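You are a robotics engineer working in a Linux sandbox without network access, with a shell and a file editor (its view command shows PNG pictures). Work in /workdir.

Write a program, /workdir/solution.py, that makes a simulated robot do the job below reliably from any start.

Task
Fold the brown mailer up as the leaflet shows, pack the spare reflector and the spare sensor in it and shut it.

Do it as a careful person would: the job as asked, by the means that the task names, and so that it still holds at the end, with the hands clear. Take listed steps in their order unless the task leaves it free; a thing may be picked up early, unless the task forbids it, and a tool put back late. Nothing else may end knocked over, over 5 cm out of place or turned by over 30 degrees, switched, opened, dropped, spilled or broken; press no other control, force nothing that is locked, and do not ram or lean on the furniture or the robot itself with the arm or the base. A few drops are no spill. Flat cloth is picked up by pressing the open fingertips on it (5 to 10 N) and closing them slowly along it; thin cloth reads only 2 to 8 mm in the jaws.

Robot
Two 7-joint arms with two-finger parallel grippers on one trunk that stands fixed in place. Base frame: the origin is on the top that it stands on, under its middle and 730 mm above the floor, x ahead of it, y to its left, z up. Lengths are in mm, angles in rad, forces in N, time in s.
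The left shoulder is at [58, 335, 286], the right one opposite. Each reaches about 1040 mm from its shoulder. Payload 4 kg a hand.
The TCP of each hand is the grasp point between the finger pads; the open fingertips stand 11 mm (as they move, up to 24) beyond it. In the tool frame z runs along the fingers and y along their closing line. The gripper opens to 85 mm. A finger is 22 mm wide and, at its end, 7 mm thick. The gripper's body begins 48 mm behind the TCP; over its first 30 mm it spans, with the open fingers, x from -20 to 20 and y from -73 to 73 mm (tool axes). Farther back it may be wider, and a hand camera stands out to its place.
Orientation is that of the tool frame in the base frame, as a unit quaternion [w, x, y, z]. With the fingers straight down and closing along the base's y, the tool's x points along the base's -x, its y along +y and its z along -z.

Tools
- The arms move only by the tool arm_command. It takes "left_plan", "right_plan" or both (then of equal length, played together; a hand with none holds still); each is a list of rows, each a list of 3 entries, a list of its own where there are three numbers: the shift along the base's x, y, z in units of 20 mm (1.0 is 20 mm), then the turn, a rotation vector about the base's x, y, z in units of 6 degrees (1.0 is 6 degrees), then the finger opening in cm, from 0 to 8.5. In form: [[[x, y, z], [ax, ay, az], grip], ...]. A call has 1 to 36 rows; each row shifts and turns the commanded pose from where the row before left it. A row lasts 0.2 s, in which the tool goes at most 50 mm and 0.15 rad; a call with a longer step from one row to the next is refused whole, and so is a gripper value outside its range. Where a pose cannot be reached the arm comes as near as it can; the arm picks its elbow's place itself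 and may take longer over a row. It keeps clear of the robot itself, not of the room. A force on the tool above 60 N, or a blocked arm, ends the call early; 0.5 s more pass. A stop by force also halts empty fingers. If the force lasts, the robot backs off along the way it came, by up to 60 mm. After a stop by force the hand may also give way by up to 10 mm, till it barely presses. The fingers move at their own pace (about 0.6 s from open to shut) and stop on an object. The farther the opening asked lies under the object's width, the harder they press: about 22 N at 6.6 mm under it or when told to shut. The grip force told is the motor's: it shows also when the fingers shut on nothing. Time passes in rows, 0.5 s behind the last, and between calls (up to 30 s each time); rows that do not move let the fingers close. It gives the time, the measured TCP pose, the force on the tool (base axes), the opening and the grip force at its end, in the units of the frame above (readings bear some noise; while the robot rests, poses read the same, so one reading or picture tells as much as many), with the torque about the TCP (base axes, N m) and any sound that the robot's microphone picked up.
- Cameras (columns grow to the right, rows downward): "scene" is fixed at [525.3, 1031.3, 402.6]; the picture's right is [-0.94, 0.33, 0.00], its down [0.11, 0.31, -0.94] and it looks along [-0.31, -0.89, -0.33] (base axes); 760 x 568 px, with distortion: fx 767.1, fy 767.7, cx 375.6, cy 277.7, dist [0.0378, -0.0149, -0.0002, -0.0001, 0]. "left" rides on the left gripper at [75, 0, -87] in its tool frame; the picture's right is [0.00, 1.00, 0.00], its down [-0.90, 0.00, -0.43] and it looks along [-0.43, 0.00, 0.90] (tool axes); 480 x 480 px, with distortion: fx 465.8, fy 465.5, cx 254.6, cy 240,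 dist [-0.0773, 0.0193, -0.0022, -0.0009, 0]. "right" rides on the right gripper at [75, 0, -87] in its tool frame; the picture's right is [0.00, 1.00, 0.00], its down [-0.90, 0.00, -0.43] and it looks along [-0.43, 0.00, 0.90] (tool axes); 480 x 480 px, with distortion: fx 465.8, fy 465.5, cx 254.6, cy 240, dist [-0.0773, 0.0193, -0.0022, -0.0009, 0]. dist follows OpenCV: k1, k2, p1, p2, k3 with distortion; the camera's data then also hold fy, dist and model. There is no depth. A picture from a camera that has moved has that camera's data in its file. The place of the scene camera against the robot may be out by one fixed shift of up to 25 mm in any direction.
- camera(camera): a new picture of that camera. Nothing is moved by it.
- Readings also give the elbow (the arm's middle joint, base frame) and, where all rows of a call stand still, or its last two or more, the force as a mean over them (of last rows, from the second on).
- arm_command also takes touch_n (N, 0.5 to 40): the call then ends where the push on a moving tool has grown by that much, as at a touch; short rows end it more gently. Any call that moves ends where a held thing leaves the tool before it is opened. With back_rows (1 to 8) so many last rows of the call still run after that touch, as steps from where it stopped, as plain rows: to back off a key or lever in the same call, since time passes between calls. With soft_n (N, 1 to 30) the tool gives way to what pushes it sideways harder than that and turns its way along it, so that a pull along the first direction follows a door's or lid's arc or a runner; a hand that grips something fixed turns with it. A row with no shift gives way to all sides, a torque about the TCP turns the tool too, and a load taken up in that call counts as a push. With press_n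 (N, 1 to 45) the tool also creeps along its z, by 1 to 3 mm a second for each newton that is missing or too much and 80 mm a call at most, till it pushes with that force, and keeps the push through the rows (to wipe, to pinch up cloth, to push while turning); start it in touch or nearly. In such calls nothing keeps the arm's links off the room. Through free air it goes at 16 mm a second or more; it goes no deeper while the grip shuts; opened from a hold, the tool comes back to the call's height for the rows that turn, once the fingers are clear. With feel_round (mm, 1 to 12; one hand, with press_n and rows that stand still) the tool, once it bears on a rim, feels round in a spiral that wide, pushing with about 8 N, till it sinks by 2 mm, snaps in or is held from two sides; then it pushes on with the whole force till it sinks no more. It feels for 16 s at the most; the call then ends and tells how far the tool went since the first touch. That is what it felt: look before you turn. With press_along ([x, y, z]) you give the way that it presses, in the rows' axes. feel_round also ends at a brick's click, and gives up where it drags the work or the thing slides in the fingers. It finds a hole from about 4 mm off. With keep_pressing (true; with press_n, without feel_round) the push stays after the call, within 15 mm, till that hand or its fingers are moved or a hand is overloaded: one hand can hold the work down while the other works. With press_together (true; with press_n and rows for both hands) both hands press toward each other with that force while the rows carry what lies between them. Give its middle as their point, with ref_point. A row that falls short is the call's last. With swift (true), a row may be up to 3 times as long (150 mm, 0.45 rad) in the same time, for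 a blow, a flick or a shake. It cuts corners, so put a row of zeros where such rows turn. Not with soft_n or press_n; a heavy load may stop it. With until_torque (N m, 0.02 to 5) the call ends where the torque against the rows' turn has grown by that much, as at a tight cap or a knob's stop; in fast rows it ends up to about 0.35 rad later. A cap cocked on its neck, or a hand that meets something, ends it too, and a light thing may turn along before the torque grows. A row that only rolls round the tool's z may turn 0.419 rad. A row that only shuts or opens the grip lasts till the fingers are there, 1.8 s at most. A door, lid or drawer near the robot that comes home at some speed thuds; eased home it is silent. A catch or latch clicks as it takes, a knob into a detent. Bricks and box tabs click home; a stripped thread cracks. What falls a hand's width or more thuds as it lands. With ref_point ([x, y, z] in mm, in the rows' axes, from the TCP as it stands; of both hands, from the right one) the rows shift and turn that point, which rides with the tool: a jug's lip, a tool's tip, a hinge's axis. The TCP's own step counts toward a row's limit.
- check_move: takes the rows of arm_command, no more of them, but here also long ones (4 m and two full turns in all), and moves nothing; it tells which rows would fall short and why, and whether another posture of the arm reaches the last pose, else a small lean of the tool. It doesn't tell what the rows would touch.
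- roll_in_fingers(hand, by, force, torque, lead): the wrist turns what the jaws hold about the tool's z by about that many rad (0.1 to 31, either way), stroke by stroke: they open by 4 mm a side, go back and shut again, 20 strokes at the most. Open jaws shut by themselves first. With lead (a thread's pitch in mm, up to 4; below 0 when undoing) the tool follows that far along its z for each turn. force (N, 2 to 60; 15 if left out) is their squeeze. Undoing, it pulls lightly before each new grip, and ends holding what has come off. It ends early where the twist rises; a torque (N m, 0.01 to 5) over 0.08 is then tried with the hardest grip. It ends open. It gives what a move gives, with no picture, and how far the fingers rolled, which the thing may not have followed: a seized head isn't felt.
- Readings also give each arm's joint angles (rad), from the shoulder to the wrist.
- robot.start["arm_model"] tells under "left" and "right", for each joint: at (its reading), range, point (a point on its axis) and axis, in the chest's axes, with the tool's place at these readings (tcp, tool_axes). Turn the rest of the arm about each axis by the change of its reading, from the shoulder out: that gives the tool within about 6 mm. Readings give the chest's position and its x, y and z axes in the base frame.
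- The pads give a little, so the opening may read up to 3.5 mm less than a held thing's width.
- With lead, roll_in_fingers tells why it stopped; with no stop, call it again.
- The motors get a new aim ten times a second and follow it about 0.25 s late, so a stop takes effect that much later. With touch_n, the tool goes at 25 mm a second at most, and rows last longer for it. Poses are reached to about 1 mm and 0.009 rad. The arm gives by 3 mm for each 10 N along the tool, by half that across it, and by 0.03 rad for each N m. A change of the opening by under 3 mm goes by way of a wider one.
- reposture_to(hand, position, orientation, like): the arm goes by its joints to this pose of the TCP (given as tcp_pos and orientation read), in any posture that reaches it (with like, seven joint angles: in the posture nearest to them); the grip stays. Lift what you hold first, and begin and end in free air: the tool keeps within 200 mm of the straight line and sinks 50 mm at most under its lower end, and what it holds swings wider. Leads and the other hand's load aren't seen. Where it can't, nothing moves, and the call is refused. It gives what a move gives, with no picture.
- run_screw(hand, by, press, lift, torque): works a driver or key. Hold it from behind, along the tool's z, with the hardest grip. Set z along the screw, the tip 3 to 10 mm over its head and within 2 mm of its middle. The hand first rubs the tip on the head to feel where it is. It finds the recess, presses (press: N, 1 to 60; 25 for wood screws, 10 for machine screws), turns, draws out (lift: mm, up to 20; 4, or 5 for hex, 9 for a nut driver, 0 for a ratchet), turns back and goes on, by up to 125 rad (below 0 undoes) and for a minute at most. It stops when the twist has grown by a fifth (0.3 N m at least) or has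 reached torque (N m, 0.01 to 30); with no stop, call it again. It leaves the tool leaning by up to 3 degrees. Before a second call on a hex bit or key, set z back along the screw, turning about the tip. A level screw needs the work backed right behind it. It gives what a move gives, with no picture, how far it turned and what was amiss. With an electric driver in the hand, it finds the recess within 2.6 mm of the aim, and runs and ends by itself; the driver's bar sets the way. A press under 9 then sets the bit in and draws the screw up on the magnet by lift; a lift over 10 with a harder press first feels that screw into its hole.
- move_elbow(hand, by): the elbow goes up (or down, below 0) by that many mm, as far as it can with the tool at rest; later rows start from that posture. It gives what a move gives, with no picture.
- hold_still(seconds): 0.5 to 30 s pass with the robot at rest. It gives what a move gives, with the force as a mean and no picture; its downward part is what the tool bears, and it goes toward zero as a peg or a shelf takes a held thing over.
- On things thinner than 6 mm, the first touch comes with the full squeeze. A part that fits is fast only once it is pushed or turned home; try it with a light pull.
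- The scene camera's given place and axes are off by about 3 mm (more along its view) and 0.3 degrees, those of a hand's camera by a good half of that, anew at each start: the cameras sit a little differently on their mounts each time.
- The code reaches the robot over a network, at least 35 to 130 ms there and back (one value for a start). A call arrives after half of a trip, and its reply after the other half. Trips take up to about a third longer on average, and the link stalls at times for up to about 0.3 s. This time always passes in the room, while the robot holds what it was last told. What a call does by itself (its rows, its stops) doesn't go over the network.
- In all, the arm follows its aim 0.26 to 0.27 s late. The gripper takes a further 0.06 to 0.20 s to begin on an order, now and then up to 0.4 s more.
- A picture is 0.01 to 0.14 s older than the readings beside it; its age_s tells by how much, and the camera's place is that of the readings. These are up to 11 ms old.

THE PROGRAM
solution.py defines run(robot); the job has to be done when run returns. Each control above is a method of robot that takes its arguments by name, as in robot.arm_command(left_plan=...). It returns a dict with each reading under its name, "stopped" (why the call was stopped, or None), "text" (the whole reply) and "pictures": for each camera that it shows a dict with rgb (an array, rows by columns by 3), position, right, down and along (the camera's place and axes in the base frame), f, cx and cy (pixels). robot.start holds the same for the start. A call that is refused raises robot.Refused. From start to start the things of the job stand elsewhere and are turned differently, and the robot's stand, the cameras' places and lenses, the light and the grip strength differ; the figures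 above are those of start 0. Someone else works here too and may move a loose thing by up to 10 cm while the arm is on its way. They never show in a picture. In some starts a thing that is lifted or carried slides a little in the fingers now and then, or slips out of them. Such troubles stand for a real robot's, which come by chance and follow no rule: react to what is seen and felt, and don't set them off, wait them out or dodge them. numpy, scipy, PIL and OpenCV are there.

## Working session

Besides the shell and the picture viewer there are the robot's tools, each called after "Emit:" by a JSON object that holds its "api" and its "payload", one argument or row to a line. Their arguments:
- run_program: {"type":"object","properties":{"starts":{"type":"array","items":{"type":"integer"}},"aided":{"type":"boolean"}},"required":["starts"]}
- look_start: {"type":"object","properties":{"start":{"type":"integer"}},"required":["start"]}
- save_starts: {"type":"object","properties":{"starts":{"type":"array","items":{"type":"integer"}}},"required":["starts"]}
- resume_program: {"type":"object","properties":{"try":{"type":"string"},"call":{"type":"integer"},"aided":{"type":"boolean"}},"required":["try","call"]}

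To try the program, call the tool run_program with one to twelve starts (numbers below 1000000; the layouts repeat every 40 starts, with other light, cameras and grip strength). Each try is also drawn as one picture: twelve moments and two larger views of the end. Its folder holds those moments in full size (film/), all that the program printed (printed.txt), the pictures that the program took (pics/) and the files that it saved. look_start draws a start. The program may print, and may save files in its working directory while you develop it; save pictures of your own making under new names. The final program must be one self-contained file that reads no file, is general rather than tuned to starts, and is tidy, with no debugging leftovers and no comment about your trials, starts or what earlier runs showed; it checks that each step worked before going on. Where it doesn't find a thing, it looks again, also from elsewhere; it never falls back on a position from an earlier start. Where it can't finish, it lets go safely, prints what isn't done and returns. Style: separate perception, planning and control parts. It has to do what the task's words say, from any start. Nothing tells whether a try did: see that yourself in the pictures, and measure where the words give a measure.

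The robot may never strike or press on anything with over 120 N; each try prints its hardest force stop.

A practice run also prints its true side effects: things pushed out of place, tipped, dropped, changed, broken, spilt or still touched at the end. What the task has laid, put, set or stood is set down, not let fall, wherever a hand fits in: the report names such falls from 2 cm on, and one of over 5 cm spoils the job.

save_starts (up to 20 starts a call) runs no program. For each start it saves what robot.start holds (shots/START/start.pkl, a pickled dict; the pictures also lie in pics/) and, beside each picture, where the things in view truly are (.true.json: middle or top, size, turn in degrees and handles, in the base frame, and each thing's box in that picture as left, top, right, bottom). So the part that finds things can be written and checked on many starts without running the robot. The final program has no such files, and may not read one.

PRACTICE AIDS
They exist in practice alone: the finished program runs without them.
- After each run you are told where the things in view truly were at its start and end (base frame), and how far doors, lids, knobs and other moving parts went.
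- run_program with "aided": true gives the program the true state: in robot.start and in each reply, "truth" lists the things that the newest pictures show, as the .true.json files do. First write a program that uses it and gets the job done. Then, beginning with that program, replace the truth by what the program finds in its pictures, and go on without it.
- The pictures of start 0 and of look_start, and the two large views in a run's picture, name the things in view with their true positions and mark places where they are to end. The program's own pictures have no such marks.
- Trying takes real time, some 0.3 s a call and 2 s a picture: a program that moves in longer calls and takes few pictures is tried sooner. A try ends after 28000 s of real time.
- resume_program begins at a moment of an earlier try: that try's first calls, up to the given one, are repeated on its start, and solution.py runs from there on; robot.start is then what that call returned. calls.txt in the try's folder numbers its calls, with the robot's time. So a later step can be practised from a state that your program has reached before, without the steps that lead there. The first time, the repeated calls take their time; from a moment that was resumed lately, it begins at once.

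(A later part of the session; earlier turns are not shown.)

```bash
cd /workdir && cat src/b_see.py src/b_items.py; cat mk.py
```

```text
# ------------------------------------------------------------------------------------------
# Perception
# ------------------------------------------------------------------------------------------

CARD_TINT = vec(1.0, 0.82, 0.595)
MOUNT_ERROR = vec(1.7, 1.7, 2.5, 0.18, 0.18, 0.18)


class View:
    """A picture with its camera. mount corrects the camera's place and axes, gain its colour cast."""

    def __init__(self, camera, picture, mount=np.zeros(6), gain=np.ones(3)):
        self.camera, self.picture = camera, picture
        self.given = vec(*picture["position"]), np.column_stack([picture[k] for k in ("right", "down", "along")])
        self.set_mount(mount)
        self.set_gain(gain)

    def set_mount(self, mount):
        position, axes = self.given
        self.position, self.axes = position + axes @ mount[:3], axes @ turn(mount[3:])

    def set_gain(self, gain):
        self.rgb = (np.asarray(self.picture["rgb"]) * gain).astype(np.float32)
        red, green, blue = np.moveaxis(np.log(cv2.GaussianBlur(self.rgb, (0, 0), 0.8) + 4), 2, 0)
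        self.warmth, self.greenness = red - blue, green - (red + blue) / 2
        lit = self.rgb.max(2) > 30
        self.card = lit & (self.warmth > 0.3) & (self.warmth < 0.85) & (abs(self.greenness - 0.07) < 0.13)
        self.blue = lit & (self.warmth < -0.03) & (abs(self.greenness) < 0.1)
        self.tan = self.rgb[..., 0] - self.rgb[..., 2]
        self.evidence = cv2.resize(1.1 * self.card - 0.9 * self.blue - 0.1, None, fx=1 / 3, fy=1 / 3,
                                   interpolation=cv2.INTER_AREA)

    def project(self, points):
        """Pixels of points; far outside the picture for those that the camera does not face."""
        local = (points - self.position) @ self.axes
        depth = np.maximum(local[..., 2], 1)
        x, y = local[..., 0] / depth, local[..., 1] / depth
        k1, k2, p1, p2, k3 = self.picture.get("dist", np.zeros(5))
        r2 = np.minimum(x * x + y * y, 1)
        radial = 1 + r2 * (k1 + r2 * (k2 + r2 * k3))
        near = r2 < 1
        column = x * radial + near * (2 * p1 * x * y + p2 * (r2 + 2 * x * x))
        row = y * radial + near * (2 * p2 * x * y + p1 * (r2 + 2 * y * y))
        focus = self.picture["f"], self.picture.get("fy", self.picture["f"])
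        return np.stack([column, row], -1) * focus + (self.picture["cx"], self.picture["cy"])

    def sample(self, image, pixels, outside=0.0):
        pixels = np.clip(pixels, -1e4, 1e4).astype(np.float32)
        return cv2.remap(image.astype(np.float32), pixels[..., 0], pixels[..., 1], cv2.INTER_LINEAR,
                         borderValue=(outside,) * 4)

    def on_plane(self, image, grid, height, outside=0.0):
        """The image as it lies on the level plane at that height."""
        return self.sample(image, self.project(grid.points + height * UP), outside)

    def fill(self, polygons, shrink=1):
        """The mask of these flat polygons in space."""
        mask = np.zeros(np.array(self.card.shape) // shrink, np.uint8)
        for polygon in polygons:
            pixels = (np.clip(self.project(polygon), -2e4, 2e4) + 0.5) / shrink - 0.5
            cv2.fillPoly(mask, [np.round(pixels * 8).astype(np.int32)], 1, shift=3)
        return mask


class Grid:
    """Square cells on the bench's plane; rows go along y and columns along x."""

    def __init__(self, centre, half, cell):
        self.cell = cell
        self.corner = vec(*centre[:2]) - half
        xs, ys = (self.corner[k] + cell * np.arange(int(2 * half[k] / cell) + 1) for k in (0, 1))
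        self.points = np.stack([*np.meshgrid(xs, ys), np.zeros((len(ys), len(xs)))], -1)

    def cells(self, points):
        return (np.asarray(points)[..., :2] - self.corner) / self.cell

    def fill(self, polygons):
        mask = np.zeros(self.points.shape[:2], np.uint8)
        for polygon in polygons:
            cv2.fillPoly(mask, [np.round(self.cells(polygon) * 8).astype(np.int32)], 1, shift=3)
        return mask


BENCH = Grid((250, 0), vec(500, 900), 5)


def search_blank(views):
    """The flat blank's rough place from anywhere on the bench, and the share of it that shows as card."""
    card = sum(view.on_plane(view.card, BENCH, CARD) for view in views)
    blue = sum(view.on_plane(view.blue, BENCH, CARD) for view in views)
    evidence = ((card - blue) / np.maximum(card + blue, 1) - 0.2 * (card + blue < 0.5)).astype(np.float32)
    window, best = Grid((0, 0), vec(350, 350), BENCH.cell), (-1, None)
    for yaw in range(-180, 180, 3):
        shape = window.fill(Mailer({"x": 0, "y": 0, "yaw": yaw}).outlines().values()).astype(np.float32)
        score = cv2.filter2D(evidence, -1, shape / shape.sum(), borderType=cv2.BORDER_CONSTANT)
        row, column = np.unravel_index(score.argmax(), score.shape)
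        if score[row, column] > best[0]:
            x, y, _ = BENCH.points[row, column]
            best = score[row, column], Mailer({"x": x, "y": y, "yaw": yaw})
    return best[1], best[0]


def cut_edges():
    """Points along the flat blank's cut edges and slots: the panel's number, the point, the outward direction."""
    outlines = [panel[3][:, :2].astype(np.float32) for panel in PANELS.values()]
    edges = []
    for number, outline in enumerate(outlines):
        for a, b in zip(outline, np.roll(outline, -1, 0)):
            length = np.linalg.norm(b - a)
            outward = vec(b[1] - a[1], a[0] - b[0]) / length
            for point in np.linspace(a, b, int(length // 7) + 2)[1:-1]:
                beyond = tuple(map(float, point + 0.7 * outward))
                u, v = abs(point)
                tab_or_notch = (u > 238 and 20 < v < 50) or (u < 14 and v < 135)
                if not tab_or_notch and all(cv2.pointPolygonTest(other, beyond, False) < 0 for other in outlines):
                    edges.append((number, vec(*point, CARD / 2), vec(*outward, 0)))
    for side in (1, -1):
        for v in (-44, -38, -32, -26, 26, 32, 38, 44):
            edges += [(0, vec(side * u, v, CARD / 2), side * way * X) for u, way in ((99.5, 1), (104, -1))]
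    return tuple(map(np.array, zip(*edges)))


EDGE_PANEL, EDGE_POINT, EDGE_OUTWARD = cut_edges()


def place_points(mailer, panels, points):
    rotations, shifts = map(np.array, zip(*mailer.placements().values()))
    return np.einsum("nij,nj->ni", rotations[panels], points) + shifts[panels]


def hidden(mailer, eye, points, own=-1):
    """Which points lie behind a panel other than their own, as seen from eye."""
    covered = np.zeros(len(points), bool)
    for number, (name, (rotation, shift)) in enumerate(mailer.placements().items()):
        start, ends = (eye - shift) @ rotation, (points - shift) @ rotation
        rise = ends[:, 2] - start[2]
        share = (CARD / 2 - start[2]) / np.where(abs(rise) < 1e-6, 1e-6, rise)
        hits = start[:2] + share[:, None] * (ends[:, :2] - start[:2])
        outline = PANELS[name][3][:, :2]
        sides, offsets = np.roll(outline, -1, 0) - outline, hits[:, None] - outline
        inside = (sides[:, 0] * offsets[..., 1] - sides[:, 1] * offsets[..., 0] > 0).all(1)
        covered |= inside & (share > 0) & (share < 1) & (own != number)
    return covered


def match_edges(view, mailer, reach):
    """Where the picture shows the mailer's edges, within reach mm of where they are expected."""
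    middle = place_points(mailer, EDGE_PANEL, EDGE_POINT)
    normal = place_points(mailer, EDGE_PANEL, EDGE_POINT + UP) - middle
    sight = view.position - middle
    distance = np.linalg.norm(sight, axis=1)
    facing = (sight * normal).sum(1) / distance
    local = EDGE_POINT + np.sign(facing)[:, None] * UP * CARD / 2
    points = place_points(mailer, EDGE_PANEL, local)
    pixels = view.project(points)
    along = view.project(place_points(mailer, EDGE_PANEL, local + np.cross(UP, EDGE_OUTWARD))) - pixels
    outward = view.project(place_points(mailer, EDGE_PANEL, local + EDGE_OUTWARD)) - pixels
    across = along[:, ::-1] * (1, -1) / (np.linalg.norm(along, axis=1, keepdims=True) + 1e-9)
    across *= np.sign((across * outward).sum(1, keepdims=True))
    scale = view.picture["f"] / distance
    longest = np.ceil(min(2 * reach, 18)) + 5
    steps = np.arange(-longest, longest + 0.1, 0.5)
    lines = pixels[:, None] + steps[:, None] * across[:, None]
    tan = view.sample(view.tan, lines, np.nan)
    card = view.sample(view.card, lines)
    drop = np.zeros_like(tan)
    drop[:, 6:-2] = (tan[:, 4:-4] - tan[:, 8:]) / np.maximum(tan[:, :-8], 15) * (card[:, :-8] > 0.9)
    drop = np.nan_to_num(drop)
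    offset = abs(steps) / np.maximum(reach * scale, 2.5)[:, None]
    peak = np.clip((drop * (offset < 1) * (1 - 0.4 * offset ** 2)).argmax(1), 1, len(steps) - 2)
    before, top, after = (drop[np.arange(len(peak)), peak + k] for k in (-1, 0, 1))
    found = steps[peak] + 0.25 * (before - after) / np.minimum(before - 2 * top + after, -1e-6)
    good = (top > 0.25) & (top >= before) & (top >= after) & (abs(facing) > 0.12)
    good &= ~hidden(mailer, view.position, points, EDGE_PANEL)
    return EDGE_PANEL[good], local[good], (pixels + found[:, None] * across)[good], across[good] / scale[good, None]


def refine_mailer(views, mailer, spread, reaches=(8, 5, 3, 2), mounts=None):
    """Fits the values named in spread to the edges seen; with mounts, also the cameras' mounts.

    Returns the mailer and how uncertain each of these values remains."""
    names, cameras = list(spread), list(mounts or ())
    prior = np.concatenate([[mailer[name] for name in names]] + [np.zeros(6) for _ in cameras])
    sigma = np.concatenate([list(spread.values())] + [MOUNT_ERROR for _ in cameras])
    values = np.concatenate([prior[:len(names)]] + [mounts[camera] for camera in cameras])

    def apply(values):
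        for camera, mount in zip(cameras, values[len(names):].reshape(-1, 6)):
            mounts[camera] = mount
            for view in views:
                if view.camera == camera:
                    view.set_mount(mount)
        return mailer.changed(dict(zip(names, values)))

    def errors(values, matches):
        fitted = apply(values)
        return np.concatenate([((view.project(place_points(fitted, panels, local)) - target) * across).sum(1)
                               for view, (panels, local, target, across) in zip(views, matches)])

    for reach in reaches:
        matches = [match_edges(view, apply(values), reach) for view in views]
        error = errors(values, matches)
        slopes = np.column_stack([(errors(values + 0.01 * step, matches) - error) / 0.01
                                  for step in np.eye(len(values))])
        change = np.zeros(len(values))
        for width in reach * vec(1, 0.6, 0.4, 0.3, 0.3):
            weight = 0.3 / (1 + ((error + slopes @ change) / width) ** 2) ** 2
            certainty = slopes.T @ (slopes * weight[:, None]) + np.diag(sigma ** -2.0)
            change = np.linalg.solve(certainty, (prior - values) / sigma ** 2 - slopes.T @ (weight * error))
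        values = values + change
    DBG_FIT[:] = [error + slopes @ change]  #DBG
    return apply(values), dict(zip(names, np.sqrt(np.diag(np.linalg.inv(certainty)))))


def agreement(views, mailer, edges):
    """How well the mailer's silhouette, and if asked its edges, fit the views."""
    outlines, score = mailer.outlines().values(), 0.0
    for view in views:
        pixel = 3 * np.linalg.norm(view.position - mailer.origin) / view.picture["f"]
        score += view.evidence[view.fill(outlines, 3) > 0].sum() * pixel ** 2 / 60
        if edges:
            score += len(match_edges(view, mailer, 2)[0])
    return score


def mismatch(views, mailer):
    """The share of the mailer's silhouette that shows bare bench, or that card beside it would add."""
    wrong = total = 0
    for view in views:
        shape = view.fill(mailer.outlines().values())
        core, rim, near = (cv2.erode(shape, np.ones((5, 5))), cv2.dilate(shape, np.ones((5, 5))),
                           cv2.dilate(shape, np.ones((41, 41))))
        wrong += view.blue[core > 0].sum() + view.card[near > rim].sum()
        total += view.card[shape > 0].sum()
    return (wrong + 1) / (total + 1)


def track_mailer(views, mailer, doubts, shift=0):
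    """The mailer as the views show it. doubts names the folds that may lie anywhere in a range, as
    (lowest, likeliest, highest); shift is how far it may have slid beyond a few mm."""
    def scan(name, candidates, edges, likeliest):
        scores = [agreement(views, mailer.changed({name: value}), edges) - abs(value - likeliest) / 60
                  for value in candidates]
        return mailer.changed({name: candidates[np.argmax(scores)]})

    mailer = mailer.changed({name: likeliest for name, (_, likeliest, _) in doubts.items()})
    for reach in (shift, shift / 2, shift / 4, shift / 8) if shift else ():
        for name, size in (("x", 1), ("y", 1), ("yaw", 0.4)):
            mailer = scan(name, mailer[name] + size * np.linspace(-reach, reach, 21), False, mailer[name])
    for edges in (False, True):
        for name, (lowest, likeliest, highest) in doubts.items():
            mailer = scan(name, np.append(np.arange(lowest, highest + 1, 3), likeliest), edges, likeliest)
        spread = {name: 5 if name in doubts else 2.5 for name in list(PANELS)[1:] if mailer[name] > 3 or name in doubts}
        mailer, _ = refine_mailer(views, mailer, {"x": 6, "y": 6, "yaw": 2, **spread},
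                                  (4, 3, 2) if edges else (10, 6, 4))
    return mailer


def card_gain(views, mailer):
    """The channel gains that give the card in these views its known tint."""
    pixels = np.concatenate([view.rgb[(view.fill(mailer.outlines().values()) > 0) & view.card] for view in views])
    pixels = pixels[pixels[:, 0] <= max(245, np.percentile(pixels[:, 0], 10))] if len(pixels) else pixels
    if len(pixels) < 2000:
        return np.ones(3)
    gain = CARD_TINT / np.median(pixels, 0)
    return gain / gain.mean()


def bench_map(views, mailer):
    """The cells that show as the mailer's bench with nothing standing on it."""
    blank = BENCH.fill(mailer.outlines().values())
    seen = (sum(view.on_plane(view.blue, BENCH, 0) for view in views) > 0.5) | (blank > 0)
    seen = cv2.morphologyEx(seen.astype(np.uint8), cv2.MORPH_CLOSE, np.ones((3, 3)))
    _, parts = cv2.connectedComponents(cv2.morphologyEx(seen, cv2.MORPH_OPEN, np.ones((5, 5))))
    return parts == np.bincount(parts[blank > 0]).argmax()


def item_colour(view, name):
    """The pixels that have this item's colour."""
    if name == "reflector":
        return (view.warmth > 0.2) & (view.greenness < -0.12)
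    bench = np.median(view.warmth[view.blue]) if view.blue.any() else -0.2
    return (view.warmth < bench - 0.25) & (view.rgb[..., 2] > 30) & (view.greenness < 0.12)


def fit_outline(view, item, reach, yaws):
    """The item's pose, within reach mm and at one of yaws, whose top has the sharpest four edges in the view."""
    half, best = int(reach + item.length / 2) + 3, (-1, None)
    a, b = np.meshgrid(np.arange(-half, half + 1), np.arange(-half, half + 1))
    span = np.arange(half - reach, half + reach + 1)
    for yaw in yaws:
        along, across = heading(yaw), heading(yaw + 90)
        points = item.centre + item.height * UP + a[..., None] * along + b[..., None] * across
        patch = np.log(view.sample(view.rgb, view.project(points)) + 20)
        ends = cv2.blur(cv2.Sobel(patch, -1, 1, 0, scale=0.25), (1, item.width - 8))
        sides = cv2.blur(cv2.Sobel(patch, -1, 0, 1, scale=0.25), (item.length - 8, 1))
        ends, sides = (np.tanh(np.linalg.norm(edges, axis=2) / 0.5) for edges in (ends, sides))
        score = np.prod([ends[np.ix_(span, span + k * (item.length // 2))]
                         * sides[np.ix_(span + k * (item.width // 2), span)] for k in (1, -1)], 0) ** 0.25
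        row, column = np.unravel_index(score.argmax(), score.shape)
        if score[row, column] > best[0]:
            centre = item.centre + (column - reach) * along + (row - reach) * across
            best = score[row, column], Item(item.name, centre, yaw)
    return best


def judge_item(view, item):
    """The share of the item's top that has its colour, and of the ground round it that is bench or card."""
    top = view.fill([item.outline(-3, item.height)]) > 0
    inner, outer = (view.fill([item.outline(margin, z) for z in (0, item.height)]) > 0 for margin in (5, 20))
    colour, ring = item_colour(view, item.name), outer & ~inner
    ground = (view.blue | view.card) & ~colour
    return colour[top].sum() / max(top.sum(), 1), ground[ring].sum() / max(ring.sum(), 1)


def search_item(views, name, bench):
    """The item, if one of the views shows it on the bench or in the mailer, and how surely."""
    near_bench = cv2.dilate(bench.astype(np.uint8), np.ones((17, 17))) > 0
    best = None, 0.27
    for view in views:
        colour = near_bench & (view.on_plane(item_colour(view, name), BENCH, Item.SIZES[name][2]) > 0.3)
        colour = cv2.morphologyEx(colour.astype(np.uint8), cv2.MORPH_CLOSE, np.ones((3, 3)))
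        _, _, stats, middles = cv2.connectedComponentsWithStats(colour)
        for area, middle in zip(stats[1:, cv2.CC_STAT_AREA] * BENCH.cell ** 2, middles[1:]):
            guess = Item(name, BENCH.corner + BENCH.cell * middle, 0)
            if not 500 < area < 9000 or judge_item(view, guess)[1] < 0.35:
                continue
            _, item = fit_outline(view, guess, 26, range(0, 180, 5))
            sharpness, item = fit_outline(view, item, 3, item.yaw + np.arange(-4, 5))
            coloured, clear = judge_item(view, item)
            score = sharpness * min(1, 0.3 + 2 * coloured) * clear * unit(view.position - item.centre)[2] ** 0.5
            DBG_FIT.append((name, views.index(view), item.centre[:2], item.yaw, *np.round([sharpness, coloured, clear, score], 2)))  #DBG
            if score > best[1]:
                best = item, score
    return best


class Eyes:
    """The hand cameras, with what the blank has taught of their mounts and colour casts."""

    def __init__(self, arms):
        self.arms = arms
        self.mounts = {hand: np.zeros(6) for hand in HANDS}
        self.gains = {hand: np.ones(3) for hand in HANDS}

    def view(self, hand):
        return View(hand, self.arms.picture(hand), self.mounts[hand], self.gains[hand])

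    def calibrate(self, views, mailer):
        """Learns from views of the flat blank from several sides, and returns the blank's exact place."""
        for hand in HANDS:
            own = [view for view in views if view.camera == hand]
            self.gains[hand] = self.gains[hand] * card_gain(own, mailer)
            for view in own:
                view.set_gain(self.gains[hand])
        spread = {"x": 10, "y": 10, "yaw": 3}
        mailer, _ = refine_mailer(views, mailer, spread, (15, 8, 5))
        return refine_mailer(views, mailer, spread, (6, 4, 3, 2), self.mounts)[0]

"""mk.py [final] [cheat] [stop=N] [resume=RUN:STEP]"""
import sys,re,pickle
A=sys.argv[1:]; final='final' in A
parts=['a_head','a_model']+([] if final else ['dbg'])+['b_see','b_items','c_plan','c_control','e_job']
s=''.join(open(f'/workdir/src/{p}.py').read() for p in parts)
if final: s=''.join(l for l in s.splitlines(True) if '#DBG' not in l)
if 'cheat' in A: s=s.replace('CHEAT=False','CHEAT=True')
for a in A:
    if a.startswith('stop='): s=s.replace('STOP=None','STOP='+a[5:])
    if a.startswith('resume='):
        r,i=a[7:].split(':'); b=open(f'/workdir/runs/{r}/step{i}.pkl','rb').read(); print('try',r,'call',pickle.loads(b)['call'])
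        s=s.replace('RESUME=None','RESUME='+repr(b))
open('/workdir/solution.py','w').write(s)
```

```bash
cd /workdir && ls runs | tail -8; ls runs/041_start14; wc runs/041_start14/log.txt; cut -c1-210 runs/041_start14/log.txt
```

```text
040_start3
040_start9
041_start0
041_start1
041_start14
041_start17
041_start23
041_start38
calls.txt
film
film.png
log.txt
pics
printed.txt
shots.jsonl
solution.py
step1.pkl
step10.pkl
step11.pkl
step2.pkl
step3.pkl
step4.pkl
step5.pkl
step6.pkl
step7.pkl
step8.pkl
step9.pkl
tracks.pkl
  240  2167 14210 runs/041_start14/log.txt
STEP 0 finding the mailer and the spare parts call=0 clock=0
#1 views_from:1078 l 300,239,400 g85 r 300,-239,401 g85 | x=279 y=33 yaw=102 
#4 views_from:1078 l 379,150,401 g85 r 380,-152,400 g85 | 
#7 views_from:1078 l 302,240,400 g85 r 300,-239,399 g85 | 
SEEN#9 survey:1091 mis=0.008 278.6,33.2,101.7 
{'left': array([-1.4, -0.5,  2.7,  0.1, -0.1, -0.1]), 'right': array([ 1.2,  0.9, -1.3, -0. ,  0.1,  0. ])} {'left': array([0.9, 1. , 1.1]), 'right': array([1., 1., 1.])}
ITEM#9 find:1114 reflector [208.4 350.8] 82 [0.81] err [ 1.4 -3.2] 0 z9.0 t0
ITEM#9 find:1114 sensor [ 169.9 -257.2] 145 [0.62] err [5.5 7.4] -1 z11.0 t0
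STEP 1 making room call=9 clock=13
STEP 2 making room call=9 clock=13
STEP 3 the front wall call=9 clock=13
check left right every row is in reach
handle 1 40 -90 0 (-40, 35, 3.0) (180, 0)
#12 fetch_blank:1276 l 391,160,210 g85 r 254,-12,195 g85 | 
#13 pin:1035 r 251,-14,21 g85 | 
#14 pin:1036 r 252,-13,13 e-1,0,11 F-6,-4,25 g86 | 
SEEN#15 fetch_blank:1279 mis=0.009 278.6,34.3,101.5 
#16 raise_edge:1251 l 410,103,26 e-1,0,-3 g0 | 
#17 raise_edge:1253 l 376,95,67 e-1,0,3 g0 | 
#18 raise_edge:1254 l 419,102,28 g0 | 
#19 raise_edge:1256 l 360,91,69 g0 | 
#20 ease_back:1259 l 409,100,29 g0 | 
#21 fetch_blank:1284 l 388,157,211 e-3,-1,1 g0 | 
SEEN#22 fetch_blank:1285 mis=0.002 278.9,34.6,101.6 F=0
FAILED fold_front_wall the front wall did not rise
#23 hands_off:1058 r 253,-13,199 g85 | 
check left right every row is in reach
handle 1 40 -90 0 (-40, 35, 3.0) (180, 0)
#25 fetch_blank:1276 l 393,160,210 g0 r 254,-12,194 g85 | 
#26 pin:1035 r 250,-13,21 g85 | 
#27 pin:1036 r 252,-11,13 e-1,1,11 F-5,-5,28 g86 | 
SEEN#28 fetch_blank:1279 mis=0.002 278.8,34.7,101.6  OFF y:35/33
#29 raise_edge:1251 l 411,104,32 e-1,1,3 g0 | 
#30 raise_edge:1253 l 386,97,64 e8,1,0 F10,7,4 g0 | F=39 
#31 raise_edge:1254 l 422,103,24 F1,-1,2 g0 | F=16 
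#32 raise_edge:1256 l 364,91,67 e3,-2,-1 F4,0,0 g0 | x=277 F=75 
#33 ease_back:1259 l 410,102,26 g0 | F=35 
#34 fetch_blank:1284 l 392,158,209 g0 | 
SEEN#35 fetch_blank:1285 mis=0.002 278.6,35.5,102.9 F=35
#36 fetch_blank:1288 l 378,101,80 g60 | 
#37 fetch_blank:1289 l 356,91,60 e0,-3,0 F2,-1,2 g3 | F=69 
#38 fetch_blank:1291 r 242,-118,159 g85 | y=35 
#39 fetch_blank:1292 l 368,37,60 e0,-3,0 F0,1,4 g3 | y=-1 yaw=90 
#40 pin:1035 r 228,-16,24 g85 | 
#41 pin:1036 r 228,-15,15 e0,0,11 F-2,-5,29 g86 | 
#42 fold_front_wall:1305 l 396,38,92 g61 | F=36 
#43 fold_front_wall:1308 l 415,97,210 e0,-3,0 g0 | 
SEEN#44 fold_front_wall:1309 mis=0.002 279.0,0.2,90.0 F=35
#45 fold_front_wall:1312 l 424,39,35 e-1,4,-1 g0 | 
#46 fold_front_wall:1313 l 321,33,62 e4,-4,0 F6,0,0 g0 | F=135 
#47 fold_front_wall:1316 l 307,33,41 e5,-4,13 F8,5,32 g0 | F=162 rfe=-79 lfe=-79 
#48 fold_front_wall:1317 l 387,34,78 e0,-3,1 g0 | F=82 rfe=-39 lfe=-39 
#49 fold_front_wall:1319 l 388,146,231 e-1,-5,1 g0 r 389,-149,230 g85 | 
SEEN#51 fold_front_wall:1319 mis=0.002 277.8,-0.4,89.9 F=84 rfe=-36 lfe=-36
STEP 4 the ears call=51 clock=116
#52 pin:1035 r 221,-86,23 g85 | 
#53 pin:1036 r 222,-85,13 e0,0,11 F-2,-2,33 g86 | 
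SEEN#54 crease_side:1329 mis=0.002 278.1,-0.1,89.9 
#55 crease_side:1333 l 397,110,55 g0 | 
#56 crease_side:1334 l 331,60,56 g0 | rfe=170 
#57 crease_side:1335 l 315,138,55 g0 | rfe=87 
#58 raise_edge:1251 l 190,182,31 g0 | 
#59 raise_edge:1253 l 188,153,67 e-3,4,2 F0,12,9 g0 | rbe=42 
#60 raise_edge:1254 l 189,189,28 g0 | rbe=17 
#61 raise_edge:1256 l 190,128,69 g0 | rbe=80 
#62 crease_side:1339 l 190,59,35 F-1,2,8 g0 | rbe=172 
#63 crease_side:1340 l 191,140,72 g0 | rbe=90 
#64 raise_edge:1251 l 269,254,31 g0 | 
#65 raise_edge:1253 l 267,224,67 e-1,5,2 F2,14,8 g0 | rT=12 rI=31 
#66 raise_edge:1254 l 268,261,27 g0 | rT=1 rI=11 
#67 raise_edge:1256 l 268,201,69 F0,2,1 g0 | rT=12 rI=67 
#68 ease_back:1259 l 268,251,29 g0 | rT=1 rI=31 
#69 crease_side:1346 l 388,149,229 g0 r 391,-151,230 e3,-1,0 g85 | 
SEEN#71 crease_side:1346 mis=0.003 277.2,-2.2,90.3 F=85 rfe=-0 rbe=88 rI=34 OFF rfe:-0/87
STEP 5 the ears call=71 clock=170
#72 pin:1035 l 220,81,24 g85 | rbe=78 
#73 pin:1036 l 221,81,13 e1,-1,11 F-4,0,34 g86 | 
SEEN#74 crease_side:1329 mis=0.002 277.6,-1.1,90.3  OFF rbe:88/78
#75 crease_side:1333 r 394,-110,57 e-3,-1,1 g0 | 
#76 crease_side:1334 r 334,-58,55 e3,3,-1 g0 | F=77 lfe=171 
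#77 crease_side:1335 r 318,-137,55 e3,2,-1 g0 | lfe=87 
#78 raise_edge:1251 r 192,-180,30 e1,3,-2 g0 | 
#79 raise_edge:1253 r 190,-155,67 e0,-5,2 F1,-11,10 g0 | lbe=42 
#80 raise_edge:1254 r 192,-193,29 g0 | lbe=17 
#81 raise_edge:1256 r 191,-132,70 g0 | lbe=78 
#82 crease_side:1339 r 191,-63,35 F0,-2,5 g0 | lbe=172 
#83 crease_side:1340 r 193,-144,73 g0 | lbe=89 
#84 raise_edge:1251 r 270,-256,30 g0 | 
#85 raise_edge:1253 r 270,-224,68 e1,-4,3 F2,-13,9 g0 | y=2 lT=12 lI=32 
#86 raise_edge:1254 r 271,-262,28 g0 | lT=0 lI=12 
#87 raise_edge:1256 r 269,-203,70 g0 | lT=12 lI=66 
#88 ease_back:1259 r 269,-252,32 g0 | lT=1 lI=30 
#89 crease_side:1346 l 388,151,228 g85 r 389,-150,231 g0 | 
SEEN#91 crease_side:1346 mis=0.010 277.3,2.3,90.1 F=79 lfe=0 lbe=88 lI=34 OFF lfe:0/87
STEP 6 the back wall and the first side wall call=91 clock=223
#92 raise_back_wall:1368 l 263,202,191 e-4,0,1 g85 r 267,-197,190 g0 | 
#93 pinch_ears:1359 l 188,108,99 g45 r 185,-103,101 g45 | 
#94 pinch_ears:1361 l 186,107,56 F0,2,2 g3 r 187,-103,55 g3 | rbe=90 
#95 raise_back_wall:1373 l 238,105,57 F2,1,6 g3 r 239,-105,55 g3 | x=282 y=0 B=47 
#96 let_go:1044 r 272,-106,99 g40 | 
#97 pinch_ears:1359 r 210,-104,112 g45 | 
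#98 pinch_ears:1361 r 210,-105,69 F-1,-2,1 g3 | 
#99 let_go:1044 l 270,105,101 g40 | 
#100 pinch_ears:1359 l 208,104,113 g45 | 
#101 pinch_ears:1361 l 211,105,70 g3 | 
#102 raise_back_wall:1381 l 257,105,53 e-1,0,4 F1,2,6 g3 r 259,-105,55 e1,0,5 F1,-2,13 g2 | 
#103 let_go:1044 l 286,103,101 g40 | B=90 
#104 raise_back_wall:1384 l 389,149,230 g40 | 
SEEN#105 raise_back_wall:1384 mis=0.028 280.1,2.6,90.0 B=89 OFF x:280/282 y:3/1 rbe:78/90
#106 right_front_wall:1390 l 386,59,64 g0 | 
#107 right_front_wall:1391 l 391,57,60 g0 | x=280 y=2 F=87 
#108 roll_wall:1415 l 259,256,30 g0 | x=271 y=7 yaw=96 rI=28 lbe=84 
#109 roll_wall:1416 l 256,83,111 e-1,3,0 g0 | x=267 yaw=98 rfe=90 rO=90 rT=11 rI=60 lbe=82 
#110 roll_wall:1418 l 256,169,113 g0 | y=9 rfe=87 rO=54 rT=2 rI=37 
#111 roll_wall:1419 l 258,128,103 g0 | rfe=89 rO=82 rT=5 rI=41 
#112 roll_wall:1420 l 257,105,88 e0,-1,4 F-1,-1,12 g0 | rO=85 rT=74 rI=53 
#113 roll_wall:1422 l 257,164,107 g50 | rfe=87 rO=57 rT=39 rI=34 
#114 roll_wall:1423 l 256,101,76 g50 | rfe=90 rO=90 rT=63 rI=51 
#115 roll_wall:1425 l 256,95,53 e-1,5,1 F0,7,5 g46 | rT=75 rI=61 
#116 roll_wall:1425 l 256,96,42 e0,3,1 F1,4,4 g40 | y=5 rfe=92 rbe=93 rT=85 rI=64 lbe=84 
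#117 roll_wall:1425 l 256,99,34 e0,6,3 F0,2,1 g39 | rT=92 stopped in row 3 (left hand): the held thing left the tool; the commanded pose is now the measured one
#118 roll_wall:1425 l 257,94,33 e0,2,3 F2,6,9 g42 | y=2 rI=61 
#119 roll_wall:1425 l 258,98,33 F1,5,6 g31 | x=269 yaw=96 rI=68 
#120 roll_wall:1425 l 259,101,34 F2,1,3 g25 | rT=84 rI=80 
#121 roll_wall:1425 l 258,106,36 g18 | y=4 rfe=90 rbe=90 rT=71 rI=102 
#122 roll_wall:1426 l 259,107,36 F3,2,1 g11 | rT=69 rI=111 
#123 roll_wall:1427 l 261,105,37 e3,0,3 F6,3,4 g12 | y=2 rT=73 rI=107 lbe=86 
#124 roll_wall:1428 l 257,107,34 g24 | x=272 y=4 rT=76 rI=103 
#125 roll_wall:1433 l 274,105,104 g0 | 
#126 roll_wall:1435 l 274,105,93 g0 | 
#127 roll_wall:1436 l 277,102,87 e1,-5,3 F0,-6,8 g0 | y=6 rT=81 rI=99 lbe=84  heard: click, click
#128 roll_wall:1437 l 274,106,105 g0 | x=267 yaw=98 lbe=83 
STEP 7 the second side wall call=128 clock=330
#129 hold_wall:1446 l 261,106,106 g40 | 
#130 hold_wall:1447 l 265,108,46 e4,1,2 F4,4,5 g12 | y=3 yaw=96 lbe=85 
#131 let_go:1044 r 287,-107,105 e1,-2,6 g40 | x=253 y=1 yaw=90 
#132 close_second_side:1463 r 391,-149,233 e1,-2,3 g40 | B=84 
SEEN#133 close_second_side:1463 mis=0.036 246.7,3.9,92.3 B=84 F=78 OFF x:247/253 y:4/1 yaw:92/90 F:78/87
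#134 roll_wall:1415 r 239,-256,32 g0 | 
#135 roll_wall:1416 r 234,-76,110 g0 | x=251 y=3 lfe=89 lbe=89 lO=86 lT=11 lI=65 
#136 roll_wall:1418 r 238,-164,113 g0 | lfe=87 lO=50 lT=2 lI=39 
#137 roll_wall:1419 r 236,-122,103 g0 | lO=76 lT=5 lI=47 
#138 roll_wall:1420 r 236,-99,91 e1,4,7 F-2,2,18 g0 | lfe=89 lO=86 lT=79 lI=44 
#139 roll_wall:1422 r 237,-158,106 g50 | x=253 lfe=87 lO=52 lT=41 lI=36 
#140 roll_wall:1423 r 234,-95,76 g50 | lfe=89 lO=88 lT=66 lI=51 
#141 roll_wall:1425 r 234,-86,52 g44 | lO=90 lT=77 lI=60 
#142 roll_wall:1425 r 234,-88,45 e1,2,5 g43 | lO=88 lT=80 lI=64 stopped in row 3 (right hand): the held thing left the tool; the commanded pose is now the measured one
#143 roll_wall:1425 r 233,-90,41 g40 | lT=85 
#144 roll_wall:1425 r 234,-90,32 F0,-2,4 g41 | lbe=92 lO=90 lI=68 
#145 roll_wall:1425 r 233,-95,32 g30 | lI=76 
#146 roll_wall:1425 r 234,-98,34 g22 | y=1 lbe=90 lT=79 lI=88 
#147 roll_wall:1425 r 234,-102,35 F1,3,0 g14 | lT=70 lI=105 
#148 roll_wall:1426 r 235,-104,34 F2,3,-1 g9 | lI=111 
#149 roll_wall:1427 r 236,-102,37 F2,0,4 g11 | lT=74 lI=106 tilt1 
#150 roll_wall:1428 r 235,-104,34 g24 | 
#151 roll_wall:1433 r 252,-104,104 g0 | 
#152 roll_wall:1435 r 252,-104,94 g0 | 
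#153 roll_wall:1436 r 253,-102,92 e0,1,8 F-3,1,20 g0 | lT=81 lI=98  heard: click, click
#154 roll_wall:1437 r 252,-104,103 g0 | 
#155 release_wall:1452 l 260,108,145 g35 | 
#156 close_second_side:1466 l 359,156,233 e2,0,3 g35 r 369,-145,232 g0 | 
SEEN#158 close_second_side:1466 mis=0.025 252.6,3.9,90.5 rO=90 lO=93 OFF y:4/2
STEP 8 packing the reflector call=158 clock=399
#159 stand_by:1120 r 352,-298,297 e2,2,-3 g0 | 
check left every row is in reach
grasp reflector left 82 34 0 0 [255.7  35.8  43.2]
#161 approach:1163 l 213,399,84 g77 | 
ITEM#162 approach:1167 reflector [207.  355.1] 82 [0.92, 0.97] err [-0.   1.1] 0 z9.0 t0
#163 transfer:1184 l 211,383,55 g77 | 
#164 transfer:1185 l 208,362,25 g77 | 
#165 transfer:1186 l 208,362,25 g52 | 
#166 transfer:1191 l 255,36,42 g52 | 
#167 transfer:1197 l 256,35,28 g52 | stopped in row 9 (left hand): the force on the tool changed by as much as was asked; the commanded pose now lies on the row's line, as far along as the tool got
#168 transfer:1200 l 295,35,136 g61 | 
ITEM#169 transfer:1205 reflector [241.6  36.5] 1 [0.9, 0.99, 0.84] err [-5.4  1.5] 1 z12.0 t0
STEP 9 packing the sensor call=169 clock=428
#170 stand_by:1120 l 349,300,300 g61 | 
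check right every row is in reach
grasp sensor right 325 36 0 0 [ 274.7 -320.    41.4]
#172 approach:1163 r 211,-284,83 g67 | 
ITEM#173 approach:1167 sensor [ 164.9 -264.7] 146 [0.63, 0.8] err [ 0.5 -0. ] 0 z11.0 t0
#174 transfer:1184 r 190,-284,57 g67 | 
#175 transfer:1185 r 174,-272,28 g67 | 
#176 transfer:1186 r 174,-272,29 g42 | 
#177 transfer:1191 r 275,-322,44 g42 | 
#178 transfer:1197 r 275,-322,28 e1,-2,4 g42 | stopped in row 9 (right hand): the force on the tool changed by as much as was asked; the commanded pose now lies on the row's line, as far along as the tool got
#179 transfer:1200 r 317,-320,136 g51 | 
ITEM#180 transfer:1205 sensor [ 263.5 -320.7] 0 [0.75, 0.8, 1.0] err [-0.   1.3] 0 z11.0 t0
check right every row is in reach
grasp sensor right 0.12049581155773148 10 0 0 [250.8 -33.6  44. ]
#182 approach:1163 r 278,-321,97 g67 | 
ITEM#183 approach:1167 sensor [ 263.5 -320.7] -1 [0.73, 0.8] err [-0.   1.3] -1 z11.0 t0
#184 transfer:1184 r 272,-321,61 g67 | 
#185 transfer:1185 r 265,-322,26 g67 | 
#186 transfer:1186 r 266,-321,26 g42 | 
#187 transfer:1191 r 250,-34,43 g42 | 
#188 transfer:1197 r 250,-34,29 g42 | stopped in row 9 (right hand): the force on the tool changed by as much as was asked; the commanded pose now lies on the row's line, as far along as the tool got
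#189 transfer:1200 r 262,-34,148 g52 | 
ITEM#190 transfer:1205 sensor [245.4 -34.4] 1 [0.81, 0.78, 1.0] err [-2.1 -0.5] -0 z14.0 t0
STEP 10 the tuck flap call=190 clock=471
#191 prepare_lid:1573 l 371,145,389 g61 r 374,-133,390 g52 | 
SEEN#193 prepare_lid:1573 mis=0.075 250.5,2.6,89.7 Lid=-2 B=85 OFF x:251/253
#194 hold_wall:1446 r 277,-105,107 e1,-3,0 g40 | 
#195 hold_wall:1447 r 275,-101,44 F-1,-2,5 g10 | y=4 
#196 crease_tuck:1487 l 158,25,294 g61 j7=-2.967 | 
#197 crease_tuck:1488 l 159,23,246 g3 j7=-3.014 | 
#198 crease_tuck:1491 l 168,22,186 e2,-1,3 F1,2,4 g3 | Lid=-23 T=109 
#199 crease_tuck:1492 l 291,22,249 g40 | B=86 Lid=1 T=54 
#200 crease_tuck:1494 l 332,231,301 g40 | 
#201 release_wall:1452 r 275,-101,142 g35 | 
#202 crease_tuck:1496 l 373,142,391 g40 r 368,-135,389 e-1,3,-1 g35 | 
SEEN#204 crease_tuck:1496 mis=0.061 252.8,4.8,89.9 Lid=0 T=59
STEP 11 shutting the lid call=204 clock=511
#205 enter_wings:1508 l 199,166,204 g70 r 198,-156,200 g70 | 
#206 enter_wings:1509 l 195,150,166 g3 r 196,-141,168 g3 | x=257 Lid=8 
#207 enter_wings:1512 l 242,96,162 F0,3,3 g3 r 243,-88,164 F-1,-3,1 g3 | y=6 rW=97 lW=94 
#208 enter_wings:1513 l 282,97,123 F0,6,3 g3 r 283,-88,127 F0,-3,3 g3 | Lid=35 
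#209 enter_wings:1514 l 297,98,91 F0,4,3 g3 r 298,-90,94 F1,-2,3 g3 | rW=94 
#210 leave_wing:1518 r 337,-92,108 g22 | y=3 lW=88 
#211 leave_wing:1519 r 378,-187,166 g0 | Lid=52 
#212 shut_lid:1535 r 313,-184,231 g0 | 
#213 shut_lid:1536 r 187,6,119 g0 | 
#214 shut_lid:1537 r 195,4,108 g0 | 
#215 leave_wing:1518 l 336,100,105 g22 | Lid=51 rW=88 
#216 leave_wing:1519 l 375,195,163 e-3,1,-2 g0 | 
#217 shut_lid:1539 l 338,3,178 g0 | 
#218 shut_lid:1541 l 337,4,147 g0 | T=73 
#219 shut_lid:1541 l 329,5,140 F2,1,3 g0 | x=255 T=89 
#220 shut_lid:1541 l 322,4,135 F4,1,1 g0 | T=102 
#221 shut_lid:1541 l 317,4,131 F3,0,2 g0 | Lid=53 T=111 
#222 shut_lid:1543 l 321,4,120 F3,1,1 g0 r 197,4,105 F-4,-1,5 g0 | Lid=58 
#223 shut_lid:1543 l 325,4,109 F3,1,1 g0 r 199,4,103 F-2,-1,8 g0 | Lid=64 
#224 shut_lid:1543 l 328,4,97 e0,-1,-3 F3,0,1 g0 r 200,4,100 F-2,-1,7 g0 | Lid=69 T=108 
#225 shut_lid:1544 l 340,4,147 e-3,0,-3 g0 | T=96 
#226 shut_lid:1545 r 202,4,94 e-1,-1,4 F-1,-1,10 g0 | Lid=80 
#227 shut_lid:1546 l 301,3,99 g0 | Lid=89 T=90 
#228 shut_lid:1547 l 301,4,86 e-1,-1,3 F0,2,13 g0 | Lid=94 T=85 
#229 shut_lid:1548 l 302,136,181 e-1,1,-3 g0 r 201,-125,189 g0 | 
#230 shut_lid:1550 l 362,154,229 g0 r 362,-145,230 g0 | 
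SEEN#232 shut_lid:1550 mis=0.001 250.9,5.3,90.3 Lid=92 T=79 rW=78 lW=75 OFF x:251/255 T:79/85 rW:78/89 lW:75/89
```

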